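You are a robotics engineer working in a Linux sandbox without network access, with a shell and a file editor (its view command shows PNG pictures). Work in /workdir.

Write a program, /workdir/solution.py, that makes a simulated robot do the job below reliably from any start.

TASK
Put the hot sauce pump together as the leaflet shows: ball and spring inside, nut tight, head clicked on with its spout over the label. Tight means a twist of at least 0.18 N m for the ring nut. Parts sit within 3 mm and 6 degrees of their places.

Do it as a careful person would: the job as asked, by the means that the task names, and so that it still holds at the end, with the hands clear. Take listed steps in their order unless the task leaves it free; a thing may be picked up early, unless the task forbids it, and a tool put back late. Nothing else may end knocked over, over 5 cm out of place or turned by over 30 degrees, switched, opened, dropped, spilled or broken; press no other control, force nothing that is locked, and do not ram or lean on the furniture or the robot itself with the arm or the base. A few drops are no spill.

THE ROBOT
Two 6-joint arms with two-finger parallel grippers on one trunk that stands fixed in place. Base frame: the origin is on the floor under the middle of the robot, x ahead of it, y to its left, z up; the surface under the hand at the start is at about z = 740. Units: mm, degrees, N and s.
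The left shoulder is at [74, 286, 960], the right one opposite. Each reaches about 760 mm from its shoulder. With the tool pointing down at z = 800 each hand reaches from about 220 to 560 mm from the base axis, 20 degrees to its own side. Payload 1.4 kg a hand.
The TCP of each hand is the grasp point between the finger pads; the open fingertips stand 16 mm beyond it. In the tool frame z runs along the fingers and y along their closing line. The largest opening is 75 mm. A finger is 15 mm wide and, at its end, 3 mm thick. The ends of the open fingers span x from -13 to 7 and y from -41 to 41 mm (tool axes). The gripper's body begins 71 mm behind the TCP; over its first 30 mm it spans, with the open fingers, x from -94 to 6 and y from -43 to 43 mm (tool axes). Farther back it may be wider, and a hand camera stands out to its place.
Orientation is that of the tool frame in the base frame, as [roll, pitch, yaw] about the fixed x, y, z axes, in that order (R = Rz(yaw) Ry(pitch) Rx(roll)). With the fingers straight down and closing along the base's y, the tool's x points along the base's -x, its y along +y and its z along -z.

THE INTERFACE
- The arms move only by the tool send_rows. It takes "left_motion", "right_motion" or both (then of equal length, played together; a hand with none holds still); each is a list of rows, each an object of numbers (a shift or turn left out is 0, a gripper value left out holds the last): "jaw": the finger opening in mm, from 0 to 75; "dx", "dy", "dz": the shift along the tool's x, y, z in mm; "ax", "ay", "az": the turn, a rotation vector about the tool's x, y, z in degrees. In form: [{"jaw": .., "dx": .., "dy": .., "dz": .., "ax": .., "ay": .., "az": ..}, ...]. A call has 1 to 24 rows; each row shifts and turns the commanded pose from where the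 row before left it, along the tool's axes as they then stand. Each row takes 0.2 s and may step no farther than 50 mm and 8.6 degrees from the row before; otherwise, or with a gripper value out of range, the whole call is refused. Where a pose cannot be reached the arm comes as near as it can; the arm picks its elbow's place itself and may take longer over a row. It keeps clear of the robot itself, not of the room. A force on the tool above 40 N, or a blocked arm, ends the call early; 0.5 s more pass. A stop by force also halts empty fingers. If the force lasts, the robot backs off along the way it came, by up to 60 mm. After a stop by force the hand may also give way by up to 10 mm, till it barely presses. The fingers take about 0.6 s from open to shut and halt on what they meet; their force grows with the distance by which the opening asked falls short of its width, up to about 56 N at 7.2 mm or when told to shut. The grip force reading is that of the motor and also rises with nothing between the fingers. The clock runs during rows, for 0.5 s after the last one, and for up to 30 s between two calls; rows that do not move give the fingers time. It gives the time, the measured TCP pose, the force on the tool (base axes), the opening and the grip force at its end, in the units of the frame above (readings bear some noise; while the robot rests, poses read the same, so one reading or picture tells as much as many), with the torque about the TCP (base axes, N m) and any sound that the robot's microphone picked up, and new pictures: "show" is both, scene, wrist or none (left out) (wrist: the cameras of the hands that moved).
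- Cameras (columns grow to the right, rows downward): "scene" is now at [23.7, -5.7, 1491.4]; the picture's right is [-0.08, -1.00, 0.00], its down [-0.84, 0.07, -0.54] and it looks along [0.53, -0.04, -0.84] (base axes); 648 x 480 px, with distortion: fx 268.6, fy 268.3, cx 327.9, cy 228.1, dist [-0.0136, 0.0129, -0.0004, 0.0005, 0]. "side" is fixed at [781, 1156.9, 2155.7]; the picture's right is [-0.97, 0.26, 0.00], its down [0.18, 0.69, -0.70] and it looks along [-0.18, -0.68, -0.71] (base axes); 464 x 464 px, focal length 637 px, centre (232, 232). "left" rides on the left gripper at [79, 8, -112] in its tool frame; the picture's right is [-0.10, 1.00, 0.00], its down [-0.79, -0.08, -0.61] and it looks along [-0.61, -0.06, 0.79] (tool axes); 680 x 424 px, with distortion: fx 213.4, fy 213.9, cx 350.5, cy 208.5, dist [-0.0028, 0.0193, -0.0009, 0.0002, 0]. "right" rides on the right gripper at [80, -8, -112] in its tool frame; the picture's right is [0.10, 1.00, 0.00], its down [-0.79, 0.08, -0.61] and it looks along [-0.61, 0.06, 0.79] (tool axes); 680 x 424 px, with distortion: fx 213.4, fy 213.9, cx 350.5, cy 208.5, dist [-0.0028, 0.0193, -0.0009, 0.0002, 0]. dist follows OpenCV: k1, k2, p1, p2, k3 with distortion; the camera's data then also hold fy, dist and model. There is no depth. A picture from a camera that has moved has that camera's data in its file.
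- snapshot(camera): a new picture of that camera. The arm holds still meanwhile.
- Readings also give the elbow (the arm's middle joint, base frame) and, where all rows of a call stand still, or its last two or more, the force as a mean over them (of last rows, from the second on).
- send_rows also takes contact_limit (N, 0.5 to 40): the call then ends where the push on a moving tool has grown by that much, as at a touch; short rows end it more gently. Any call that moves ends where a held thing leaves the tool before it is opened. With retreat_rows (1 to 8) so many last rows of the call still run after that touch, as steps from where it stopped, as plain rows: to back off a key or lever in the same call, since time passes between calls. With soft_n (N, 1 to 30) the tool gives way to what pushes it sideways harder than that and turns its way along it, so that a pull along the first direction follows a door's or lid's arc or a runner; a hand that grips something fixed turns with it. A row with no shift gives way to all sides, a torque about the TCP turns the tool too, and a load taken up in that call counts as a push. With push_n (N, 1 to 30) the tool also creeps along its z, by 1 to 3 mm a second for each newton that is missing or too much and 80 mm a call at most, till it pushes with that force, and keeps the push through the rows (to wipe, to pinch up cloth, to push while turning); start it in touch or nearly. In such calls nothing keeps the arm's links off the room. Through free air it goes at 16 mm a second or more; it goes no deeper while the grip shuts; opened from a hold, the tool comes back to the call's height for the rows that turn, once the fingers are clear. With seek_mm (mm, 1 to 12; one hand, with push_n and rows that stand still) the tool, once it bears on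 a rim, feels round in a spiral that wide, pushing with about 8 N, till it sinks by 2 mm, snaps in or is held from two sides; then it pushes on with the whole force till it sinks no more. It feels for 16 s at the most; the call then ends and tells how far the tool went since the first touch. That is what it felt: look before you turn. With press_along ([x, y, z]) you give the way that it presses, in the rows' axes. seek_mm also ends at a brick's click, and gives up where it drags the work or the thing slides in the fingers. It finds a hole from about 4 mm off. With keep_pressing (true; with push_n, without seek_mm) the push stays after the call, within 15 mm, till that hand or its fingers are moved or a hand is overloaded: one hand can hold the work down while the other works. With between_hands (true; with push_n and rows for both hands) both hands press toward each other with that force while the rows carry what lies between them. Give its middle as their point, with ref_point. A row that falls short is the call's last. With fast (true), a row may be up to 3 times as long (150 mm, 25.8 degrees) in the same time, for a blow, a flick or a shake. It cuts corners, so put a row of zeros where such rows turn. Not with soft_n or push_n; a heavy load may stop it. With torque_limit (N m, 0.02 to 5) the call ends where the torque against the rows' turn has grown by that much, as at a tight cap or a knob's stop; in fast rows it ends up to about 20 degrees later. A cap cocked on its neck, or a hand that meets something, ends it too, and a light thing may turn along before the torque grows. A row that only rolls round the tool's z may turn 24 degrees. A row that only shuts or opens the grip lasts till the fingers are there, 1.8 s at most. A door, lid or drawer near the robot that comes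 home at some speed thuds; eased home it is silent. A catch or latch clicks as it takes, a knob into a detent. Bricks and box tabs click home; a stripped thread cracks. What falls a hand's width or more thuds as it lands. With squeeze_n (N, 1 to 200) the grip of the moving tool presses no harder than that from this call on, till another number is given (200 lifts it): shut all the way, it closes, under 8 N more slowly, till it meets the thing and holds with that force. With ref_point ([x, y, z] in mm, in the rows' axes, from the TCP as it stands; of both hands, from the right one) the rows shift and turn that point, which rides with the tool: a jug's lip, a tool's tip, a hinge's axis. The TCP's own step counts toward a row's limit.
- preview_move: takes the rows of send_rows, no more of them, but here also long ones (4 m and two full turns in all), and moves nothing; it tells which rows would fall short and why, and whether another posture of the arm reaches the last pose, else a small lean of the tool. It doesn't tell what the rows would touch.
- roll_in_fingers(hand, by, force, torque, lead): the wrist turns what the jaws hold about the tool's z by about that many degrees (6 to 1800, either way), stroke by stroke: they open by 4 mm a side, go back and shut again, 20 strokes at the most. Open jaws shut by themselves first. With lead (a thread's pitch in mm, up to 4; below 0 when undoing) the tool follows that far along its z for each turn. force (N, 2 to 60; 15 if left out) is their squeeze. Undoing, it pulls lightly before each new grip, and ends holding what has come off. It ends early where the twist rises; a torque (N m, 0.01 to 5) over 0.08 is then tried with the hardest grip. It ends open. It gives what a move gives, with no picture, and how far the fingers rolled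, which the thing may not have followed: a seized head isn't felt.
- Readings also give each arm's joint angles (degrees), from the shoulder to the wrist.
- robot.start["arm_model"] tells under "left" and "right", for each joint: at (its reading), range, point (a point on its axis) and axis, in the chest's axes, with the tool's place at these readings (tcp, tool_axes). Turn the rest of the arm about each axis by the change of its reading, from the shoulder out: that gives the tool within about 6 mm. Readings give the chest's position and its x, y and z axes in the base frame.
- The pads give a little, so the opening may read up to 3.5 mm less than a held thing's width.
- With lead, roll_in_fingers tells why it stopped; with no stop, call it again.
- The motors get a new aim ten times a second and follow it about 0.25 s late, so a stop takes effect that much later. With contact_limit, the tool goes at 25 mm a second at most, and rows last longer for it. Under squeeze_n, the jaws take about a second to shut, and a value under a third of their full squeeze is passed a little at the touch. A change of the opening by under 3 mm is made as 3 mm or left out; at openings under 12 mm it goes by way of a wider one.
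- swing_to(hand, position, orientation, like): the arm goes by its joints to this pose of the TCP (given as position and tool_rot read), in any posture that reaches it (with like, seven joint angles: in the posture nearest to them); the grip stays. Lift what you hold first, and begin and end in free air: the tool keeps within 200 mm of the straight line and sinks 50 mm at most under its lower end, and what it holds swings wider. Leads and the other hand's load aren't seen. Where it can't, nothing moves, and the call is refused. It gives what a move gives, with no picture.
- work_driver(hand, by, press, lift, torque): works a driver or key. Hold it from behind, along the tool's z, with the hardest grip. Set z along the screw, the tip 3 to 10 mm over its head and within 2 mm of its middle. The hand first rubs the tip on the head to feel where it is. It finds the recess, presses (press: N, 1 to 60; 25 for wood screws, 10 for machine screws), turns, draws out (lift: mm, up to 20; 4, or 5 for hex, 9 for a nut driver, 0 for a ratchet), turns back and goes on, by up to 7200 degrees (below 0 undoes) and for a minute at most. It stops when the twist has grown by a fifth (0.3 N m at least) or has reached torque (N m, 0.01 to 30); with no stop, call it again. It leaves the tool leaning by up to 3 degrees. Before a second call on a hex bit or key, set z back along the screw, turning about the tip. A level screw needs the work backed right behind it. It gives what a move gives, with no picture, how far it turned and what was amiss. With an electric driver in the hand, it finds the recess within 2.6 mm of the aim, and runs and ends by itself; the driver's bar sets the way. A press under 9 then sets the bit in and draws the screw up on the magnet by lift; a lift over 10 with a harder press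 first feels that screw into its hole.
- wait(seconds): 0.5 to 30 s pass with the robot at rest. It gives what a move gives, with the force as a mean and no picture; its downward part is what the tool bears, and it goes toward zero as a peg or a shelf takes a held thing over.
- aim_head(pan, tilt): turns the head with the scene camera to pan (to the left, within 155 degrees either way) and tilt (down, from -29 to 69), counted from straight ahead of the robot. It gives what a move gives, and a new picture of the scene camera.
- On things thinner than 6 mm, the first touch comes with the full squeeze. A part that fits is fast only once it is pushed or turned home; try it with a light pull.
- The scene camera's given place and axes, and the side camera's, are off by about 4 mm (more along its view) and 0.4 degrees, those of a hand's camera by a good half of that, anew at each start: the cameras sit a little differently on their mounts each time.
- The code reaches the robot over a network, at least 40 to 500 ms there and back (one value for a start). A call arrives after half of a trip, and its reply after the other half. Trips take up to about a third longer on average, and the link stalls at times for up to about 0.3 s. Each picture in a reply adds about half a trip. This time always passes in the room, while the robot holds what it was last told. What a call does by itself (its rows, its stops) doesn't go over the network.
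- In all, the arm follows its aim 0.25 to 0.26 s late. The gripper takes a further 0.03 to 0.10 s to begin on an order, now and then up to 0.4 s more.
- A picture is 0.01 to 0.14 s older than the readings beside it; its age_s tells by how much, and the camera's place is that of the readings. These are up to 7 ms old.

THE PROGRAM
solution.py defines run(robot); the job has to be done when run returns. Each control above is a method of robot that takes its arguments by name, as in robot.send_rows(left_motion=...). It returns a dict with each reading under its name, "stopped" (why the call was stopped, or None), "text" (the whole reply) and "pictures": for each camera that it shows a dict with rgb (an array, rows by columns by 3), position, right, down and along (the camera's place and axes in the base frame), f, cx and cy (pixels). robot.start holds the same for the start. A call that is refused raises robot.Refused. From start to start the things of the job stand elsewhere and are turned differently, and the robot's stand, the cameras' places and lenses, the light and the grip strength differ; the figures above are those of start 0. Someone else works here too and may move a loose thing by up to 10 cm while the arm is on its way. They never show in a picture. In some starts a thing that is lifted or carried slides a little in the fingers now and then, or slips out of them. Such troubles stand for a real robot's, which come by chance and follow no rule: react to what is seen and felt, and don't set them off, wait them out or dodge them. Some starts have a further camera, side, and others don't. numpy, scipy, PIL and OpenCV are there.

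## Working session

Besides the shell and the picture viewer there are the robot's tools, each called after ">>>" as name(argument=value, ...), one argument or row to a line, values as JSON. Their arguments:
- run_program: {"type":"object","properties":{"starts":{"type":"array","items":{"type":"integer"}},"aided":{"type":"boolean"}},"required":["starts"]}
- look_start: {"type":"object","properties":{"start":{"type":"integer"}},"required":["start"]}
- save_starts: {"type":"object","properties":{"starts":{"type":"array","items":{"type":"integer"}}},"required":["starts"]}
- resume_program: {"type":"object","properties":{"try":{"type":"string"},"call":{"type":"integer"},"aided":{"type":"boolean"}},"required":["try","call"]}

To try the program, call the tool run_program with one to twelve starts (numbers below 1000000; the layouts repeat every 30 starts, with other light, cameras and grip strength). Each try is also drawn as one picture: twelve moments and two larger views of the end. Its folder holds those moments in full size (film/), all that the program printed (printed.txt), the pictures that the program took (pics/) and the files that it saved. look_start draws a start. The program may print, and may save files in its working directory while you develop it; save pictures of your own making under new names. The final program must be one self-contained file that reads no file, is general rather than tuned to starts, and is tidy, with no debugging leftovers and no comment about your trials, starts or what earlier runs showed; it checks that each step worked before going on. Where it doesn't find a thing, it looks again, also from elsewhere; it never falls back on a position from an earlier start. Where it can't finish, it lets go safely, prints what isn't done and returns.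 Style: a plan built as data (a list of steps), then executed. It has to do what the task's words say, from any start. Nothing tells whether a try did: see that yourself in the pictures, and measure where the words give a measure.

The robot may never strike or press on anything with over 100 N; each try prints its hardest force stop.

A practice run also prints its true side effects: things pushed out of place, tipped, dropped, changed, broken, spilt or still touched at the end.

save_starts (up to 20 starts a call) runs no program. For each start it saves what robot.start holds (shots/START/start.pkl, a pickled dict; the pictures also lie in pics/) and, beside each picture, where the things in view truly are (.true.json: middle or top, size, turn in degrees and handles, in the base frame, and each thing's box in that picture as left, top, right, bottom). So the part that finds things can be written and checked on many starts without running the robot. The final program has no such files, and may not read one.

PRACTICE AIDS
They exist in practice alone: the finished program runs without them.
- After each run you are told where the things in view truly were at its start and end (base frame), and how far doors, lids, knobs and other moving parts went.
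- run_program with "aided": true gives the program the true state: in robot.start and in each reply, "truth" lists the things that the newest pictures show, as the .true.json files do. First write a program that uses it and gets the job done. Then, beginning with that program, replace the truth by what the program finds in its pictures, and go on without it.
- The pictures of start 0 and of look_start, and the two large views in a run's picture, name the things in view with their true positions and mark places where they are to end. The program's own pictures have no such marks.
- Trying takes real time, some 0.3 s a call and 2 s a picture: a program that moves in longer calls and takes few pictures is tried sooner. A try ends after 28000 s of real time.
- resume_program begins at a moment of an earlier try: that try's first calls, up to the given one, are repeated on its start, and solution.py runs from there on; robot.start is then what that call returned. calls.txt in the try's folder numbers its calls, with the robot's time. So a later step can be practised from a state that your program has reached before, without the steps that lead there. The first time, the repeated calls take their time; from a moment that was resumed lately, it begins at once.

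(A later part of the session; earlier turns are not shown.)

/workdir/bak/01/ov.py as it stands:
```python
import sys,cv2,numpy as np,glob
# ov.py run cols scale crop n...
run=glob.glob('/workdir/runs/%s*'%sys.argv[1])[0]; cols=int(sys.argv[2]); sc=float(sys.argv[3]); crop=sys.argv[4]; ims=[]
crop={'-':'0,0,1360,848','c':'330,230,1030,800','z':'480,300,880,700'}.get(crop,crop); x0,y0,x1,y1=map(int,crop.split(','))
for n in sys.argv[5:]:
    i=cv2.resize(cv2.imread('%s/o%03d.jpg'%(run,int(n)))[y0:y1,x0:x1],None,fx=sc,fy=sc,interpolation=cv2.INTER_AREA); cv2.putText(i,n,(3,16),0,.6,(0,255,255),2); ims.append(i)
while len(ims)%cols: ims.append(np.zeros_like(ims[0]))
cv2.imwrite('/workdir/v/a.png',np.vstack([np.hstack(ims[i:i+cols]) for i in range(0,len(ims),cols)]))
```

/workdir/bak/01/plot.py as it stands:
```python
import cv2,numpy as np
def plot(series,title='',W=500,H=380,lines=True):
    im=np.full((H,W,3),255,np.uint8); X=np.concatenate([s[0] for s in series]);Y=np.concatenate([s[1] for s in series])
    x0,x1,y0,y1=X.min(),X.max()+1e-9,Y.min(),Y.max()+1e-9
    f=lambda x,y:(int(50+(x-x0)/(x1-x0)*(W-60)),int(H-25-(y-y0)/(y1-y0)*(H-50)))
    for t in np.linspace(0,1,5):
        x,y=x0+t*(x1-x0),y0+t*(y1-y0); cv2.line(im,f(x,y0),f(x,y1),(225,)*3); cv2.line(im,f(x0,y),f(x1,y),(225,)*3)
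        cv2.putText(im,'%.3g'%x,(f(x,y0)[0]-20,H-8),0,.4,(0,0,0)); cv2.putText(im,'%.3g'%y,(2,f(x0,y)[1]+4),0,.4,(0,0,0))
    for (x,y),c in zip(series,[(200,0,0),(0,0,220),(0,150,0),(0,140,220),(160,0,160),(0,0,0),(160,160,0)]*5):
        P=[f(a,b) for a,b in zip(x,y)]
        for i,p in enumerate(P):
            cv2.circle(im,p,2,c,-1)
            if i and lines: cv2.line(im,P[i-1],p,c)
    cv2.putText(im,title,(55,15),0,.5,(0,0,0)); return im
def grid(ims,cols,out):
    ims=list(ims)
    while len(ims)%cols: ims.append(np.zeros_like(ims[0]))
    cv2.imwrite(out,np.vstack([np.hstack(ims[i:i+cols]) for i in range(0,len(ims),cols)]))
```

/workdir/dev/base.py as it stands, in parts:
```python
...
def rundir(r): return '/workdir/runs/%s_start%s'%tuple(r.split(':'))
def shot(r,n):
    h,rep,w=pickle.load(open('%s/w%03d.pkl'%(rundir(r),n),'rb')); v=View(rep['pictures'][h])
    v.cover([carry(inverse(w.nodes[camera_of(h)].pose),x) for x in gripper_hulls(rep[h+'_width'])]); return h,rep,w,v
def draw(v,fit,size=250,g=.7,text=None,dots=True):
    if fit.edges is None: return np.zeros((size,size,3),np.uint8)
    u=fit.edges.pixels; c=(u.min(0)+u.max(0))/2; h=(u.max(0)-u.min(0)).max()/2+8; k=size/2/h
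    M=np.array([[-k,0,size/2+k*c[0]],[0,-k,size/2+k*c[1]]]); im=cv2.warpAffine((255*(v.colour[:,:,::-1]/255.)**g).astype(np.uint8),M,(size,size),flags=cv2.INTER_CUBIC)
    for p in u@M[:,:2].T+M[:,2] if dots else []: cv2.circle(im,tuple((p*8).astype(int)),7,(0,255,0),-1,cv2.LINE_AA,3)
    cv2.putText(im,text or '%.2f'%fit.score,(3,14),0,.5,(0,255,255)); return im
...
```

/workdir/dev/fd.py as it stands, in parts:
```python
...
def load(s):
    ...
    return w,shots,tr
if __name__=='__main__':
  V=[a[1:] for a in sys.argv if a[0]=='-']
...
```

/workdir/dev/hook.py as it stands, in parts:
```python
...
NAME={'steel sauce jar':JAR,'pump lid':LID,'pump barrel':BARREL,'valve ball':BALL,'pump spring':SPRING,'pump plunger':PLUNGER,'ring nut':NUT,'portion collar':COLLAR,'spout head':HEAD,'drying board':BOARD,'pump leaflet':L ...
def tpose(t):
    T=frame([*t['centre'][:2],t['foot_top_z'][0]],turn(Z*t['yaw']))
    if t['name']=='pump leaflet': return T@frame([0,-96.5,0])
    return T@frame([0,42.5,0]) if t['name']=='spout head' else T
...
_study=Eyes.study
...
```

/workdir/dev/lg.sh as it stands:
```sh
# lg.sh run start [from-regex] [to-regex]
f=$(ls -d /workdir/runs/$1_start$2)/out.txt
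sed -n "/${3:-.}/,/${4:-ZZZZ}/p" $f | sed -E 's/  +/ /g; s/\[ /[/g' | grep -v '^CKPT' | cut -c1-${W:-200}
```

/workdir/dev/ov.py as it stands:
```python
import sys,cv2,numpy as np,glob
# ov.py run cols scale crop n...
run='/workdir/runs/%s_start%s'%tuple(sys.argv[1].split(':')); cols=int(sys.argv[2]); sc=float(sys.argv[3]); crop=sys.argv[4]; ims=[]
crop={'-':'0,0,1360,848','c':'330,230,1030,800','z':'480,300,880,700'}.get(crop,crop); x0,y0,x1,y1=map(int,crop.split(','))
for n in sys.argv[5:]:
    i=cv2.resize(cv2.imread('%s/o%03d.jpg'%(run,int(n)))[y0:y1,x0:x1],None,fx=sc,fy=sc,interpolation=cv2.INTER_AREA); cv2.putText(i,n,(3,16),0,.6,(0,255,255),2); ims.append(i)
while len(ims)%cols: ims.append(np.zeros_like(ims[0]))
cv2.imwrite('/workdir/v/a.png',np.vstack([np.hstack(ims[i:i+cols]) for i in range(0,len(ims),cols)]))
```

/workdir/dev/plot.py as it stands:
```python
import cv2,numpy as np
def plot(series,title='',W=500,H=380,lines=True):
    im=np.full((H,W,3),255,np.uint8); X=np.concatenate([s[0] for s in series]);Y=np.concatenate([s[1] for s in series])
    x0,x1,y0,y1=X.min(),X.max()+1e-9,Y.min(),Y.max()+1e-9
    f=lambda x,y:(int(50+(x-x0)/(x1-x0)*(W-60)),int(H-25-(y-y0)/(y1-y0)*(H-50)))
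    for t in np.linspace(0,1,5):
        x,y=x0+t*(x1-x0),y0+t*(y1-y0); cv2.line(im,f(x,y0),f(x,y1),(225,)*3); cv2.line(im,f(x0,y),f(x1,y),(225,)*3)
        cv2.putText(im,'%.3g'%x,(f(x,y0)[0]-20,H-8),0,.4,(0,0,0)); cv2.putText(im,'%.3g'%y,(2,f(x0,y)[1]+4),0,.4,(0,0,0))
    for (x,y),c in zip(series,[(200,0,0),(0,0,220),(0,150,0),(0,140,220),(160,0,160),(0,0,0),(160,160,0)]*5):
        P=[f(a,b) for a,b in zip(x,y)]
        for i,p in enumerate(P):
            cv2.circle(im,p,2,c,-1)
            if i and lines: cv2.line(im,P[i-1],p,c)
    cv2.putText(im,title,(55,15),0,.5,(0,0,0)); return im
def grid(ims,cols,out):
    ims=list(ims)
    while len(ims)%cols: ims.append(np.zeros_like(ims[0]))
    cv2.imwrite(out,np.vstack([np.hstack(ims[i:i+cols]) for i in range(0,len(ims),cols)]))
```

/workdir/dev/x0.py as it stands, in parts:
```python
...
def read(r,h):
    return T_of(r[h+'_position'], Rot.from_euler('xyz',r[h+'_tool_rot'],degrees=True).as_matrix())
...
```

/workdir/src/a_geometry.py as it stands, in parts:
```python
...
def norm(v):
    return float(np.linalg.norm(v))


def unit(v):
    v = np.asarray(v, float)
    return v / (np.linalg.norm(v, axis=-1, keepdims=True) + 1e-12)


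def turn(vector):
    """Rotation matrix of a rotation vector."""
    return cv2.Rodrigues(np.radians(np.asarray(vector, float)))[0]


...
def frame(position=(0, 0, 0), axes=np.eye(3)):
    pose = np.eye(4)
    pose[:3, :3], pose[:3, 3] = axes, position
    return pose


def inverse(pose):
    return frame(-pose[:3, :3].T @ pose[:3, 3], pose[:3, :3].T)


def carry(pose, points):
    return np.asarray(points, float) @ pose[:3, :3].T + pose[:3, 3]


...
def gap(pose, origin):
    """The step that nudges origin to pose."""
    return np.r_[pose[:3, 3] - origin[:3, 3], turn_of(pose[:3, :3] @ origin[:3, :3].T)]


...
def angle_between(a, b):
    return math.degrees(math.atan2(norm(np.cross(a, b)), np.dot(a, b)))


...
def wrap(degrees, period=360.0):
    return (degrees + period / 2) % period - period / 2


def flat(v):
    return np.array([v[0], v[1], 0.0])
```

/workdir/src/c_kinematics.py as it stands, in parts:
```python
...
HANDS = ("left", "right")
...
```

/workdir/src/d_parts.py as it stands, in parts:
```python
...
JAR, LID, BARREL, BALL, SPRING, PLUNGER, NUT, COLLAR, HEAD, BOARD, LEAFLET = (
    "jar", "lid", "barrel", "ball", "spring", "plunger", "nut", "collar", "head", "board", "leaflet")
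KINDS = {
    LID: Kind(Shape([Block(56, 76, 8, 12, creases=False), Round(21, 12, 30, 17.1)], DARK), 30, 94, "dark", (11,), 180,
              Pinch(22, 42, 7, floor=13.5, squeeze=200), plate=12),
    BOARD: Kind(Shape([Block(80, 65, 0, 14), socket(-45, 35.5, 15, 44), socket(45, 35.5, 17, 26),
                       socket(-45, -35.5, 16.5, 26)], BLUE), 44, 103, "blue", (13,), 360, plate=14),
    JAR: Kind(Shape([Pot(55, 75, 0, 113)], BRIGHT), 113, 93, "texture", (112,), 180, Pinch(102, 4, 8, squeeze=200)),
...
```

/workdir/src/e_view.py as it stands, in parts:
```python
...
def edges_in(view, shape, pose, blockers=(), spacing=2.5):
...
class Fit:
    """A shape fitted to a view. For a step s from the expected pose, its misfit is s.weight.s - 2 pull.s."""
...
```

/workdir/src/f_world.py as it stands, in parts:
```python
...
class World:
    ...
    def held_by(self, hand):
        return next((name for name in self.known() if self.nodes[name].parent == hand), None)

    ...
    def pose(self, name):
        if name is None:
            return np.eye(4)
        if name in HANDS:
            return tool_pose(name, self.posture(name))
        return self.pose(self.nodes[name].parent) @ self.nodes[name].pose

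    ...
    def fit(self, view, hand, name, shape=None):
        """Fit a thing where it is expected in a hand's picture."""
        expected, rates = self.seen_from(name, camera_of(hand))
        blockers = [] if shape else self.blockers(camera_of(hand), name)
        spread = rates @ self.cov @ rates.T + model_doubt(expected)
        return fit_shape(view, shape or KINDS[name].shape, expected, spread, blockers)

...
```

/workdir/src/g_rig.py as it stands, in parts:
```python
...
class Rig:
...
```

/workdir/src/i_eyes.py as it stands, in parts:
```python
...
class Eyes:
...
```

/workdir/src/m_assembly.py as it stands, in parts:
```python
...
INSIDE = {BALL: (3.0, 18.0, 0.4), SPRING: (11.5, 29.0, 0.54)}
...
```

View /workdir/runs/025_start4/film.png

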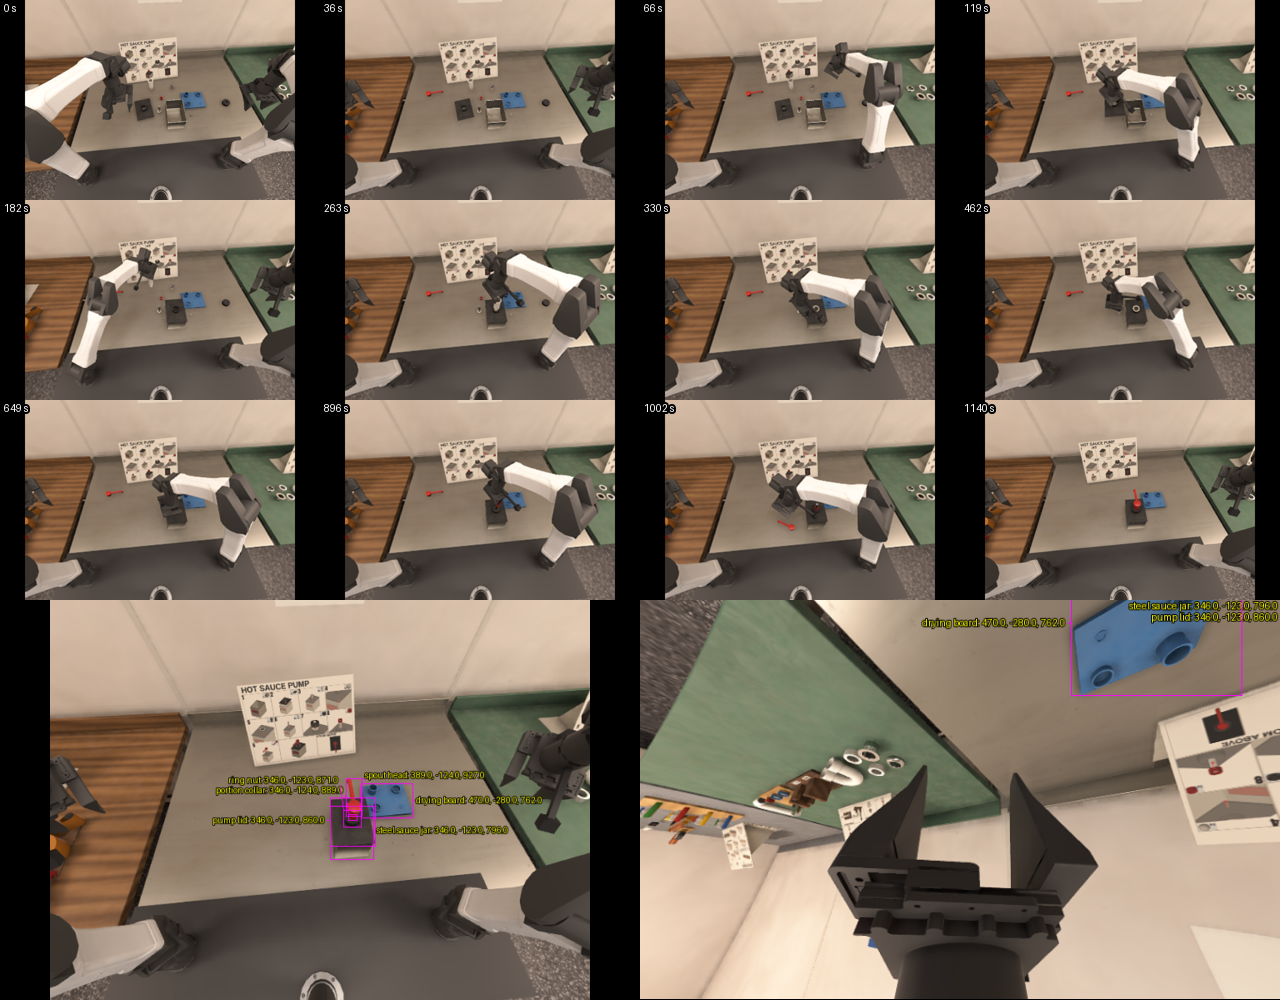

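```bash
cd /workdir && W=230 bash dev/lg.sh 025 2 'put the spring' 'recover' | head -40; echo; W=230 bash dev/lg.sh 025 0 'click the head' | head -70
```

```text
===== put the spring into the barrel
 [162 524s] fit spring right 13.872252489450437 9.999999999999998
 pic 83 r board 0.62 nut 0.86 spring 0.70
 pic 84 r board 0.59 nut 0.87 spring 0.61
 pic 85 r board 0.55 nut 0.86 spring 0.65
 [169 546s] pick miss [-1.08 -0.35 -1.11]
 [171 550s] grip 22.8 25.4
 shifted spring 0.53->0.68 [0.01 1.79 2.67 -7.41 -0.53 0.25]
 pic 86 r board 0.58 nut 0.87 spring 0.68
 after pick spring [416, -194] z[789, 829] yaw-132.0 tilt0
 pic 87 r board 0.68 spring 0.50
 pic 88 r lid 0.69 barrel 0.87
 [176 567s] brought 129 [2.94 7.15 -1.55 1.36 -1. 0.26]
 pic 89 r lid 0.61 barrel 0.78
 [177 572s] brought 109 [-2.22 -3.02 -2.13 -0.86 0.72 -0.27]
 pic 90 r lid 0.63 barrel 0.84
 [178 576s] brought 109 [-0.02 0.5 0.99 -0.03 -0.03 0.15]
 pic 91 r lid 0.63 barrel 0.78
 [179 581s] brought 96 [-0.75 -0.89 5.28 0.1 -0.02 0.23]
 !! TROUBLE the right arm cannot reach that far @ line_to < ease < bring < insert < install < fit
put the spring into the barrel: the right arm cannot reach that far
 recover; truth: lid [314, 48] z[845, 875] yaw-148.0 tilt0 | jar [315, 49] z[740, 853] yaw32.0 tilt0 | nut [533, -423] z[740, 761] yaw-32.0 tilt0 | head [556, 259] z[740, 769] yaw-15.0 tilt0 | collar [400, 358] z[740, 754] yaw-29.
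put the spring into the barrel: the right arm stopped: stopped in row 4 (right hand): the force on the tool passed its limit at 46 N (the readings are from after the stop); the commanded pose is now the measured one
 recover; truth: lid [315, 50] z[845, 875] yaw-148.0 tilt0 | jar [315, 49] z[740, 853] yaw32.0 tilt0 | nut [533, -423] z[740, 761] yaw-32.0 tilt0 | head [556, 259] z[740, 769] yaw-15.0 tilt0 | collar [400, 358] z[740, 754] yaw-29.
put the spring into the barrel: the right arm stopped: stopped in row 3 (right hand): the force on the tool passed its limit at 46 N (the readings are from after the stop); the commanded pose is now the measured one
 recover; truth: lid [315, 50] z[845, 875] yaw-148.0 tilt0 | jar [315, 49] z[740, 853] yaw32.0 tilt0 | nut [533, -423] z[740, 761] yaw-32.0 tilt0 | head [556, 259] z[740, 769] yaw-15.0 tilt0 | collar [400, 358] z[740, 754] yaw-29.
put the spring into the barrel: the right arm stopped: stopped in row 3 (right hand): the force on the tool passed its limit at 47 N (the readings are from after the stop); the commanded pose is now the measured one
 recover; truth: lid [315, 50] z[845, 875] yaw-148.0 tilt0 | jar [315, 49] z[740, 853] yaw32.0 tilt0 | nut [533, -423] z[740, 761] yaw-32.0 tilt0 | head [556, 259] z[740, 769] yaw-15.0 tilt0 | collar [400, 358] z[740, 754] yaw-29.
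put the spring into the barrel: the right arm stopped: stopped in row 3 (right hand): the force on the tool passed its limit at 46 N (the readings are from after the stop); the commanded pose is now the measured one
 recover; truth: lid [315, 50] z[845, 875] yaw-148.0 tilt0 | jar [315, 49] z[740, 853] yaw32.0 tilt0 | nut [533, -423] z[740, 761] yaw-32.0 tilt0 | head [556, 259] z[740, 769] yaw-15.0 tilt0 | collar [400, 358] z[740, 754] yaw-29.
put the spring into the barrel: the right arm stopped: stopped in row 3 (right hand): the force on the tool passed its limit at 45 N (the readings are from after the stop); the commanded pose is now the measured one
 TRUTH spring [304, -47] z[850, 897] yaw152.0 tilt23 | jar [315, 49] z[740, 853] yaw32.0 tilt0 cpu 5
Not done: put the spring into the barrel; put the plunger into the barrel; set the ring nut on the neck; tighten the ring nut; put the portion collar over the rod; click the head on; turn the spout over the label; take the hands a
===== let go and take the hands away
 recover; truth: lid [315, 50] z[845, 875] yaw-148.0 tilt0 | jar [315, 49] z[740, 853] yaw32.0 tilt0 | nut [533, -423] z[740, 761] yaw-32.0 tilt0 | head [556, 259] z[740, 769] yaw-15.0 tilt0 | collar [400, 358] z[740, 754] yaw-29.

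===== click the head on
 [334 1390s] fit head left 15.369220984198503 20.0
 pic 175 l head 0.86
 pic 176 l head 0.84
 pic 177 l head 0.78
 [343 1418s] pick miss [-2.9 -0.56 -1.01]
 pic 178 l head 0.79
 [344 1423s] pick miss [-2.78 -0.57 -1.15]
 pic 179 l head 0.79
 [345 1427s] pick miss [-1.91 -0.06 -0.15]
 [347 1431s] grip 36.8 56.2
 pic 180 l head 0.85
 after pick head [432, 227] z[773, 803] yaw-85.0 tilt0
 STOPPED send_rows stopped in row 7 (left hand): the held thing left the tool; the commanded pose is now the measured one
 !! TROUBLE the left arm stopped: stopped in row 7 (left hand): the held thing left the tool; the commanded pose is now the measured one @ play < travel < go_to < insert < install < fit
click the head on: the left arm stopped: stopped in row 7 (left hand): the held thing left the tool; the commanded pose is now the measured one
 recover; truth: lid [324, -49] z[845, 875] yaw-114.0 tilt0 | jar [324, -49] z[740, 853] yaw-113.0 tilt0 | nut [324, -49] z[861, 882] yaw-150.0 tilt0 | head [595, 377] z[735, 771] yaw-97.0 tilt177 | collar [324, -48] z[882, 896] y
 pic 181 l lid 0.87
 pic 182 l 
 pic 183 l 
 pic 184 l 
 pic 185 l 
 pic 186 r 
 [364 1475s] found head [(562 369 739 m0.52 s0.41), (550 366 740 m0.39 s0.26), (553 372 740 m0.39 s0.20), (547 369 740 m0.35 s0.21)]
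 pic 187 l 
 pic 188 l 
 pic 189 l 
 pic 190 l 
 [371 1503s] found head [(554 367 739 m0.58 s0.49), (553 369 740 m0.40 s0.20), (550 369 740 m0.39 s0.18), (547 366 740 m0.39 s0.17)]
 [371 1503s] fit head left 30.96782365020364 20.0
 pic 191 l head 0.00
 pic 192 l head 0.31
 pic 193 l head 0.00
 !! TROUBLE the head is not where it was @ give_lost < expect < close_on < pick < install
 after pick head [595, 377] z[735, 771] yaw-97.0 tilt177
click the head on: the head is not where it was
 recover; truth: lid [324, -49] z[845, 875] yaw-114.0 tilt0 | jar [324, -49] z[740, 853] yaw-113.0 tilt0 | nut [324, -49] z[861, 882] yaw-150.0 tilt0 | head [595, 377] z[735, 771] yaw-97.0 tilt177 | collar [324, -48] z[882, 896] y
 pic 194 l 
 pic 195 l 
 pic 196 l 
 pic 197 l 
 pic 198 l 
 pic 199 l 
 [388 1550s] found head [(555 365 740 m0.64 s0.32)]
 pic 200 l 
 pic 201 l 
 pic 202 l 
 pic 203 l 
 [392 1568s] found head [(556 365 739 m0.67 s0.46)]
 [392 1568s] fit head left 29.50800206941603 20.0
 pic 204 l head 0.00
 pic 205 l head 0.24
 pic 206 l head 0.00
 !! TROUBLE the head is not where it was @ give_lost < expect < close_on < pick < install
 after pick head [595, 377] z[735, 771] yaw-97.0 tilt177
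click the head on: the head is not where it was
 recover; truth: lid [324, -49] z[845, 875] yaw-114.0 tilt0 | jar [324, -49] z[740, 853] yaw-113.0 tilt0 | nut [324, -49] z[861, 882] yaw-150.0 tilt0 | head [595, 377] z[735, 771] yaw-97.0 tilt177 | collar [324, -48] z[882, 896] y
 pic 207 l 
 pic 208 l 
 pic 209 l 
 pic 210 l 
 pic 211 l 
 pic 212 l 
 [409 1615s] found head [(556 365 740 m0.66 s0.44)]
 pic 213 l 
 pic 214 l 
 pic 215 l 
 pic 216 l 
 [413 1633s] found head [(556 365 740 m0.69 s0.47)]
 [413 1633s] fit head left 27.841386423816754 20.0
```

```bash
cd /workdir && W=200 bash dev/lg.sh 025 4 'set the ring' | grep -v '^ pic' | head -90
```

```text
===== set the ring nut on the neck
 [164 531s] fit nut right 13.929518146749599 9.999999999999998
 [170 550s] pick miss [-0.23 0. -0.96]
 [172 554s] grip 48.0 40.1
 after pick nut [422, -510] z[774, 795] yaw74.0 tilt0
 [178 574s] brought 106 [0.16 -1.4 -0.51 -0.23 -0.1 -0.24]
 [179 579s] brought 86 [-0.58 -0.13 -0.47 -0.82 1.32 -0.02]
 [180 584s] brought 70 [-1.36 -0.62 -0.84 -0.36 0.52 -0.1 ]
 [181 588s] brought 55 [-1.46 -0.61 -1.73 -0.25 0.31 -0.03]
 [182 593s] brought 38 [-0.31 -0.08 -0.61 -0. -0.05 -0.15]
 [183 598s] brought 23 [0.86 1.16 2.33 0.11 -0.06 -0.1 ]
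 [186 605s] confirm nut True 0.27442855726997134 [0.07 0.01 0. -0. -0. 0. ]
 TRUTH nut [345, -124] z[870, 891] yaw135.0 tilt0 | jar [346, -123] z[740, 853] yaw90.0 tilt0 | plunger [345, -124] z[845, 926] yaw116.0 tilt0 cpu 3
===== tighten the ring nut
 [193 650s] rolled 300.0 22.501793185846736 thud
 [199 699s] rolled 300.0 20.001793185846736 thud
 [205 748s] rolled 300.0 17.501793185846736 thud
 STOPPED roll_in_fingers the twist at the wrist rose to the torque asked for
 [211 808s] rolled 216.0 15.701793185846736 thud
 STOPPED roll_in_fingers the twist at the wrist rose to the torque asked for
 [215 830s] rolled 2.0 15.983333333333333 thud
 TRUTH jar [346, -123] z[740, 853] yaw90.0 tilt0 | nut [346, -123] z[861, 882] yaw128.0 tilt0 cpu 2
===== put the portion collar over the rod
 [219 841s] fit collar right 20.884274076644886 10.0
 [225 859s] pick miss [0.39 -0.01 1.08]
 [227 864s] grip 22.6 27.6
 after pick collar [503, -54] z[766, 781] yaw-179.0 tilt1
 [232 878s] brought 106 [-0.63 0.1 -1.52 0.03 -0.01 0.12]
 [233 883s] brought 86 [0.45 0.78 1.23 -0.17 0.06 -0.15]
 [234 888s] brought 86 [-1.11 -0.36 -2.1 -0.23 0.43 0.08]
 [235 892s] brought 86 [0.31 0.62 -0.38 -0.09 0.09 -0.09]
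 [236 896s] brought 73 [-0.4 -0.68 -1.29 -0.17 0.1 0.13]
 [237 901s] brought 56 [-0.4 -1.24 -0.82 -0.27 0.22 0.08]
 [238 906s] brought 43 [-0.94 -1.07 -1.77 -0.28 0.11 0.12]
 [239 909s] brought 37 [0.09 -0.26 0.77 0.07 -0.2 0.25]
 [242 916s] confirm collar True 0.8241974257502362 [-0.53 -0.82 2.63 0.53 -0.72 0. ]
 TRUTH collar [346, -123] z[882, 896] yaw142.0 tilt0 | jar [346, -123] z[740, 853] yaw90.0 tilt0 | plunger [346, -124] z[845, 926] yaw117.0 tilt0 cpu 3
===== click the head on
 [242 916s] relay head left 31.654471506101537 [280. 30.] 0.0
 [250 942s] pick miss [0.72 -1.64 3.45]
 [251 947s] pick miss [0.37 -1.12 0.9 ]
 [253 950s] grip 36.6 58.1
 after pick head [578, 296] z[764, 794] yaw7.0 tilt1
 [260 973s] set down [1.95 -1.95 1.93 -0.61 0.06 0.14]
 [261 976s] set down [1.54 -2.01 1.96 -0.67 0.38 0.03]
 [262 978s] set down [1.58 -1.89 1.54 -0.87 0.32 0.07]
 [263 981s] set down [1.04 -1.82 0.78 -1.37 0.81 -0.23]
 after set_down head [311, 65] z[740, 769] yaw149.0 tilt0
 [266 988s] fit head right 14.729588728684476 10.0
 [275 1016s] pick miss [0.37 -0.24 -0.41]
 [277 1019s] grip 36.9 58.0
 after pick head [310, 63] z[772, 802] yaw149.0 tilt1
 [282 1035s] brought 106 [0.51 -1.27 -1.74 -0.01 0.25 -0.26]
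 [283 1040s] brought 86 [0.15 -0.77 0.15 0.17 0.72 -0.07]
 [284 1044s] brought 86 [0. 0.06 0.66 0. 0.47 -0.04]
 [285 1048s] brought 73 [0.32 -0.23 5.33 0.53 -0.15 -0.13]
 [287 1056s] brought 111 [-1.95 0.2 -0.32 -0.15 0.01 0.53]
 [291 1065s] brought 106 [0.07 -1.37 -2.55 -0.22 0.28 0.1 ]
 [292 1070s] brought 86 [-0.9 -0.06 1.2 -0.03 0.59 0.34]
 [293 1074s] brought 86 [-1.41 -0.31 -1.2 0.02 0.92 0.15]
 [294 1079s] brought 86 [-1.48 0.17 -1.37 -0.07 0.41 -0.17]
 [295 1083s] brought 86 [-1.48 -0.2 0.01 -0.07 0.1 -0.24]
 [296 1088s] brought 86 [0.11 -0.15 -0.22 0.1 0.53 0.13]
 [297 1092s] brought 73 [0.77 -0.34 6.31 0.54 -0.35 0.04]
 [301 1114s] brought 73 [1.03 0.41 0.88 0.16 0.01 0.04]
 [302 1117s] pressed 10 [-0.2, -0.8, 12.7] 
 SOUND ['heard: snap']
 [303 1119s] pressed 16 [-2.2, -0.7, 15.2] snap
 TRUTH head [389, -124] z[912, 943] yaw90.0 tilt1 | jar [346, -123] z[740, 853] yaw90.0 tilt0 | plunger [347, -124] z[845, 926] yaw121.0 tilt0 cpu 8
===== turn the spout over the label
 [310 1135s] spout [-0.05 0.02 0. 0.03 0.11 -0.6 ] [-0.22 -1.03 66.42]
 TRUTH head [389, -124] z[912, 943] yaw90.0 tilt1 | jar [346, -123] z[740, 853] yaw90.0 tilt0 | plunger [347, -124] z[845, 926] yaw121.0 tilt0 cpu 0
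===== take the hands away
 TRUTH lid [346, -123] z[845, 875] yaw-91.0 tilt0
 | board [470, -280] z[740, 784] yaw-90.0 tilt0
 | jar [346, -123] z[740, 853] yaw90.0 tilt0
 | leaflet [792, 6] z[740, 1005] yaw-85.0 tilt0
 | nut [346, -123] z[861, 882] yaw127.0 tilt0
 | head [389, -124] z[912, 943] yaw90.0 tilt1
 | collar [346, -124] z[882, 896] yaw142.0 tilt0
 | barrel [346, -123] z[774, 878] yaw-66.0 tilt0
 | plunger [347, -124] z[845, 926] yaw121.0 tilt0
 | spring [347, -122] z[805, 845] yaw59.0 tilt0
 | ball [346, -123] z[785, 801] yaw82.0 tilt7 cpu 0
The pump is together.
```

```bash
cd /workdir && python dev/ov.py 025:2 3 0.8 z 85 86 87 89 90 91; tail -32 runs/025_start2/calls.txt | head -3; sed -n 178,192p runs/025_start2/calls.txt | cut -c1-250
```

```text
236 685.3 s send_rows
237 686.3 s send_rows
238 687.4 s swing_to
178 580.7 s send_rows
179 581.9 s send_rows
180 582.9 s send_rows
181 583.9 s swing_to
182 587.1 s send_rows
183 593.3 s send_rows
184 597.9 s send_rows
185 598.9 s swing_to
186 601.7 s send_rows
187 603.5 s send_rows
188 604.6 s send_rows
189 605.6 s send_rows
190 606.7 s swing_to
191 609.1 s send_rows
192 611.4 s send_rows
```

View /workdir/v/a.png

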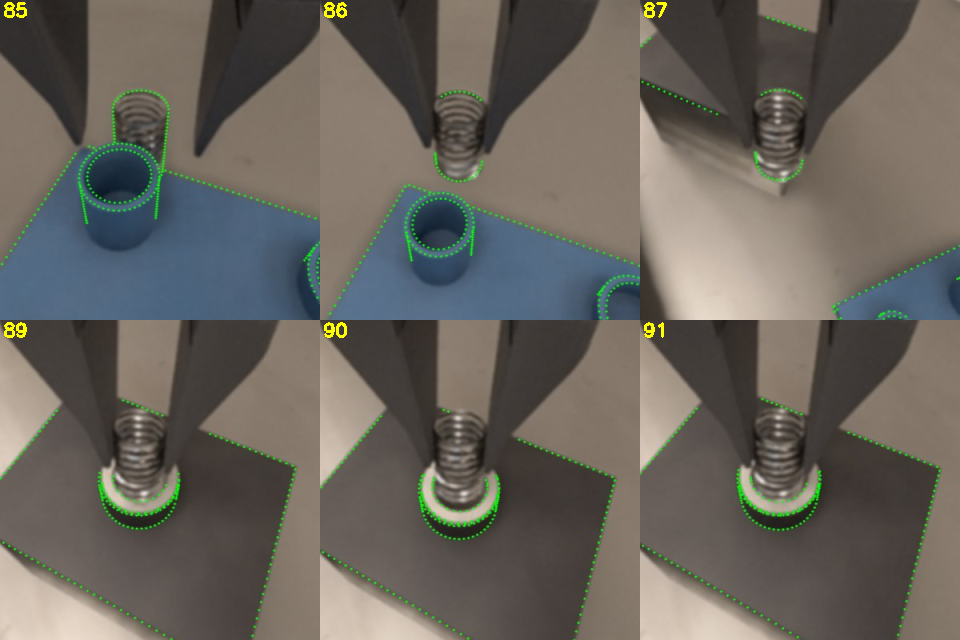

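```bash
cd /workdir && cat > dev/ih.py <<'EOF'
# ih.py run:start... : error of the held part's foot against the lid, in the hand's heading frame (forward, left, up)
exec(open('/workdir/dev/base.py').read())
for run in sys.argv[1:]:
    N=len(glob.glob(rundir(run)+'/w*.pkl')); P=[pickle.load(open('%s/w%03d.pkl'%(rundir(run),n),'rb')) for n in range(1,N+1)]; out={}
    for n in range(len(P)-1):
        h,rep,w=P[n]; w2=P[n+1][2]; name=w.held_by(h)
        if not name or name==LID or w2.held_by(h)!=name or w.nodes[JAR].parent!=LID: continue
        tr={NAME.get(t['name']):t for t in rep.get('truth',[])}
        if name not in tr or LID not in tr: continue
        if norm(flat(w.pose(name)[:3,3]-w.pose(LID)[:3,3]))>6: continue
        e=Eyes.__new__(Eyes); e.rig=Rig.__new__(Rig); e.rig.reply=rep; e.world=w; e.finger_fits=dict.fromkeys(HANDS,9); e.open_view={}; e.ignored={LEAFLET,JAR,BALL,NUT,PLUNGER,SPRING,COLLAR}-{name}
        so=sys.stdout; sys.stdout=open(os.devnull,'w'); _study(e,h,name if name in INSIDE else None); sys.stdout=so
        k=KINDS[name]; c=carry(w.pose(name),k.height/2*Z+(-42.5*Y if name==HEAD else 0))-w.pose(LID)[:3,3]
        t=np.r_[np.array(tr[name]['centre'][:2])-tr[LID]['centre'][:2],np.mean(tr[name]['foot_top_z'])-845]
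        f=-unit(flat(w.pose(h)[:3,0])); R=np.array([f,np.cross(Z,f),Z]); ax=R@w.pose(name)[:3,2]
        out.setdefault(name,[]).append(np.r_[R@(c-t),np.degrees(ax[:2]),tr[name]['tilt'],angle_between(w.pose(h)[:3,2],-Z)])
    for name,v in out.items(): v=np.array(v); print(run,name,len(v),'err',v[:,:3].mean(0).round(1),'sd',v[:,:3].std(0).round(1),'est lean',v[:,3:5].mean(0).round(1),'true tilt',v[:,5].mean().round(1),'tool',v[:,6].mean().round())
EOF
python dev/ih.py 025:0 025:1 025:2 025:4 | sort -k2,2 -s
```

```text
025:0 ball 1 err [ 0.3 -0.4  0.2] sd [0. 0. 0.] est lean [0.4 0.2] true tilt 8.0 tool 29.0
025:1 ball 1 err [ 0.5  0.  -1. ] sd [0. 0. 0.] est lean [0.3 0.1] true tilt 21.0 tool 30.0
025:2 ball 1 err [ 1.3  0.8 -1. ] sd [0. 0. 0.] est lean [-0.1  0.2] true tilt 10.0 tool 10.0
025:4 ball 2 err [-0.7 -0.6  1.1] sd [0.3 0.  0. ] est lean [ 0.1 -0.1] true tilt 0.0 tool 0.0
025:0 barrel 7 err [ 4.4  0.1 -1.6] sd [0.6 0.6 0.3] est lean [-0.2  0.1] true tilt 1.0 tool 19.0
025:1 barrel 8 err [ 5.2  0.4 -1.5] sd [0.6 0.4 0.7] est lean [-0.1  0. ] true tilt 0.9 tool 20.0
025:2 barrel 7 err [ 3.6  0.2 -1.3] sd [0.4 0.4 0.4] est lean [-0.4 -0. ] true tilt 1.0 tool 17.0
025:4 barrel 8 err [ 3.   0.5 -1.2] sd [1.3 0.3 0.2] est lean [-0.  0.] true tilt 0.8 tool 9.0
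025:0 collar 9 err [ 0.6 -0.7 -0.3] sd [0.4 0.3 0.5] est lean [-0.  -0.1] true tilt 1.0 tool 10.0
025:4 collar 7 err [ 0.2 -0.1  0.9] sd [0.3 0.3 0.3] est lean [0.2 0.1] true tilt 1.0 tool 9.0
025:4 head 13 err [-0.6  1.5  1.6] sd [0.7 0.2 0.4] est lean [ 0.3 -0.1] true tilt 0.8 tool 11.0
025:0 nut 9 err [0.3 0.  0.9] sd [0.2 0.3 0.2] est lean [0.2 0. ] true tilt 0.4 tool 10.0
025:1 nut 8 err [-0.3  0.2  1.2] sd [0.4 0.5 1. ] est lean [ 0.  -0.1] true tilt 0.0 tool 1.0
025:4 nut 5 err [ 1.5 -0.2  0.3] sd [0.4 0.2 0.3] est lean [0.5 0.1] true tilt 0.8 tool 11.0
025:0 plunger 4 err [-0.4  0.1  1.5] sd [0.4 0.1 0.3] est lean [-0.1  0. ] true tilt 1.8 tool 8.0
025:1 plunger 8 err [-0.7  0.3  1.6] sd [0.3 0.3 0.3] est lean [-0.1 -0.1] true tilt 2.2 tool 18.0
025:4 plunger 8 err [ 0.  -0.4  2. ] sd [0.3 0.3 0.2] est lean [ 0.1 -0.1] true tilt 1.9 tool 8.0
025:0 spring 4 err [ 0.2  0.3 -0. ] sd [0.3 0.2 0.1] est lean [0.2 0.1] true tilt 4.0 tool 7.0
025:1 spring 5 err [0.4 0.2 0.3] sd [0.3 0.2 0.2] est lean [ 0. -0.] true tilt 9.2 tool 1.0
025:2 spring 4 err [-0.2  0.3  0.8] sd [0.3 0.4 0.6] est lean [ 0.3 -0. ] true tilt 12.2 tool 1.0
025:4 spring 3 err [-2.3 -0.2  3.1] sd [0.1 0.2 0.2] est lean [ 0.  -0.1] true tilt 5.7 tool 15.0
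```

```bash
cd /workdir && sed -i "s/^        out.setdefault/        if os.environ.get('V')==name: print(n+1,c.round(1),t,tr[name]['tilt'],e.scores,w.nodes[name].pose[:3,3].round(1))\n        out.setdefault/" dev/ih.py && V=barrel python dev/ih.py 025:1 | head -9 | cut -c1-220;  W=200 bash dev/lg.sh 025 1 'put the barrel' 'drop the' | head -50
```

```text
55 [ -1.8  -0.3 103.8] [ -4.  -4. 104.] 2 {'lid': 0.695757440562007, 'barrel': 0.6516284317160314} [ 33.2  -0.2 104.8]
56 [-0.8  0.3 82.1] [-4. -4. 83.] 2 {'lid': 0.7408572376679831, 'barrel': 0.6621326239827613} [ 33.3  -0.3 104.9]
57 [-0.7  0.4 88.4] [-4.  -4.  89.5] 1 {'lid': 0.7341496727249195, 'barrel': 0.6675506899716697} [ 33.2  -0.2 105. ]
58 [-0.4  1.1 73.1] [-4. -4. 75.] 1 {'lid': 0.7141198352004368, 'barrel': 0.6560119585047094} [ 32.9  -0.2 105.2]
59 [ 0.7  1.9 62.4] [-2.  -3.  64.5] 1 {'lid': 0.7343206756316636, 'barrel': 0.6406634413524097} [ 33.   -0.2 105.2]
60 [ 1.6  2.7 49.3] [-1. -2. 51.] 0 {'lid': 0.7551430955365194, 'barrel': 0.6200896849196216} [ 33.1  -0.2 105.2]
61 [ 2.1  3.  37.7] [ 0. -1. 40.] 0 {'lid': 0.7694146603166477, 'barrel': 0.6162595548082273} [ 33.8  -0.2 104.9]
62 [ 1.9  2.5 19.5] [-1.  -1.  21.5] 0 {'lid': 0.7642626935373243, 'barrel': 0.5788879135201506} [ 34.4  -0.3 104.6]
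025:1 barrel 8 err [ 5.2  0.4 -1.5] sd [0.6 0.4 0.7] est lean [-0.1  0. ] true tilt 0.9 tool 20.0
===== put the barrel into the lid
 [112 310s] fit barrel right 14.869381943544939 20.0
 shifted ball 0.54->0.65 [-2.28 0.37 -1.16 -0.04 0.02 0.04]
 pic 48 r board 0.65 barrel 0.71 ball 0.65
 pic 49 r board 0.62 barrel 0.68 ball 0.67
 pic 50 r board 0.62 barrel 0.67 ball 0.55
 [120 332s] pick miss [-2.12 -0.29 -2.42]
 pic 51 r board 0.61 barrel 0.65 ball 0.57
 [121 336s] pick miss [-2.12 0.07 -3.35]
 pic 52 r board 0.61 barrel 0.65 ball 0.54
 [122 340s] pick miss [-0.38 -0.08 -0.93]
 [124 344s] grip 37.1 33.9
 pic 53 r board 0.63 barrel 0.70 ball 0.66
 after pick barrel [551, -292] z[776, 880] yaw-46.0 tilt0
 pic 54 r lid 0.62 board 0.62 barrel 0.62 plunger 0.65
 pic 55 r lid 0.70 barrel 0.65 plunger 0.66
 [129 360s] brought 55 [-2.12 -0.65 -3.38 -0.56 0.32 0.07]
 pic 56 r lid 0.74 barrel 0.66 plunger 0.59
 [130 365s] brought 35 [-1.39 -0.34 -4.99 -0.76 0.49 0.19]
 pic 57 r lid 0.73 barrel 0.67 plunger 0.65
 [131 369s] brought 35 [-0.76 0.4 1.35 0. -0.1 0.04]
 pic 58 r lid 0.71 barrel 0.66 plunger 0.65
 [132 373s] brought 22 [-0.38 1.05 -0.94 -0.07 -0.12 0.2 ]
 pic 59 r lid 0.73 barrel 0.64 plunger 0.68
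 [133 377s] brought 9 [0.65 2. 1.32 0.16 -0.09 0.16]
 pic 60 r lid 0.76 barrel 0.62 plunger 0.68 ball 0.57
 [134 381s] brought -3 [1.88 3.16 0.33 0.64 -0.44 0.08]
 pic 61 r lid 0.77 barrel 0.62 plunger 0.71 ball 0.69
 [135 385s] brought -16 [2.25 3.47 1.61 0.49 -0.25 0.16]
 pic 62 r lid 0.76 barrel 0.58 plunger 0.70 ball 0.77
 [136 390s] brought -35 [2.01 2.98 2.42 0.45 -0.21 0.17]
 pic 63 r lid 0.73 barrel 0.53 plunger 0.70 ball 0.56
 [137 394s] brought -55 [2.27 3.42 1.67 0.84 -0.44 0.28]
 pic 64 r lid 0.75 board 0.63 barrel 0.73 plunger 0.71 ball 0.59
 [140 401s] confirm barrel True 0.7303396789414636 [0.29 0.64 0.91 0.59 -0.28 0.01]
 TRUTH barrel [312, 49] z[774, 878] yaw-2.0 tilt0 | jar [312, 50] z[740, 853] yaw78.0 tilt0 cpu 4
===== drop the ball into the barrel
```

```bash
cd /workdir && cat > dev/tv.py <<'EOF'
# tv.py name run:start:n ... : model at the true pose (camera from the lid's fit) over the picture
exec(open('/workdir/dev/base.py').read())
def truecam(run,n,ref=LID):
    h,rep,w,v=shot(run,n); tr={NAME.get(t['name']):t for t in rep.get('truth',[])}
    f=w.fit(v,h,ref); L=tpose(tr[ref])
    if abs(wrap(gap(L,w.pose(ref))[5]))>90: L=L@frame(axes=turn(180*Z))
    return h,rep,w,v,tr,f.pose@inverse(L),f
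if __name__=='__main__':
  name=sys.argv[1]; ims=[]; S=int(os.environ.get('S',420))
  for a in sys.argv[2:]:
    r,s,n=a.split(':'); h,rep,w,v,tr,C,f=truecam(r+':'+s,int(n)); t=tr[name]; k=KINDS[name]
    T=frame([*t['centre'][:2],np.mean(t['foot_top_z'])-k.height/2],turn(t['yaw']*Z))@frame((0,42.5*(name==HEAD),0))
    e=edges_in(v,k.shape,C@T,[(KINDS[LID].shape,inverse(f.pose))],3.5)
    ims+=[draw(v,Fit(C@T,edges=e),S,text=a+' tilt%d'%t['tilt'],dots=d) for d in (0,1)]
  cols=4
  while len(ims)%cols: ims.append(0*ims[0])
  cv2.imwrite('v/a.png',np.vstack([np.hstack(ims[i:i+cols]) for i in range(0,len(ims),cols)]))
EOF
S=380 python dev/tv.py barrel 025:1:57 025:1:60 025:1:62 025:1:64; python - <<'EOF'
import json,glob
seen={}
for f in glob.glob('/workdir/shots/*/pics/*.true.json'):
    for t in json.load(open(f))['things']:
        if not t.get('tilt'): seen.setdefault(t['name'],set()).add(tuple(t['size']))
for k,v in seen.items(): print(k,sorted(v)[:4])
EOF
```

```text
steel sauce jar [(110.0, 150.0, 113.0)]
pump lid [(112.0, 152.0, 30.0)]
pump barrel [(39.0, 39.0, 104.0)]
valve ball [(14.0, 14.0, 14.0)]
pump spring [(24.0, 23.0, 40.0)]
pump plunger [(26.0, 26.0, 81.0)]
portion collar [(24.0, 24.0, 14.0)]
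ring nut [(50.0, 50.0, 21.0)]
spout head [(38.0, 123.0, 29.0)]
drying board [(160.0, 130.0, 44.0)]
pump leaflet [(420.0, 193.0, 265.0)]
```

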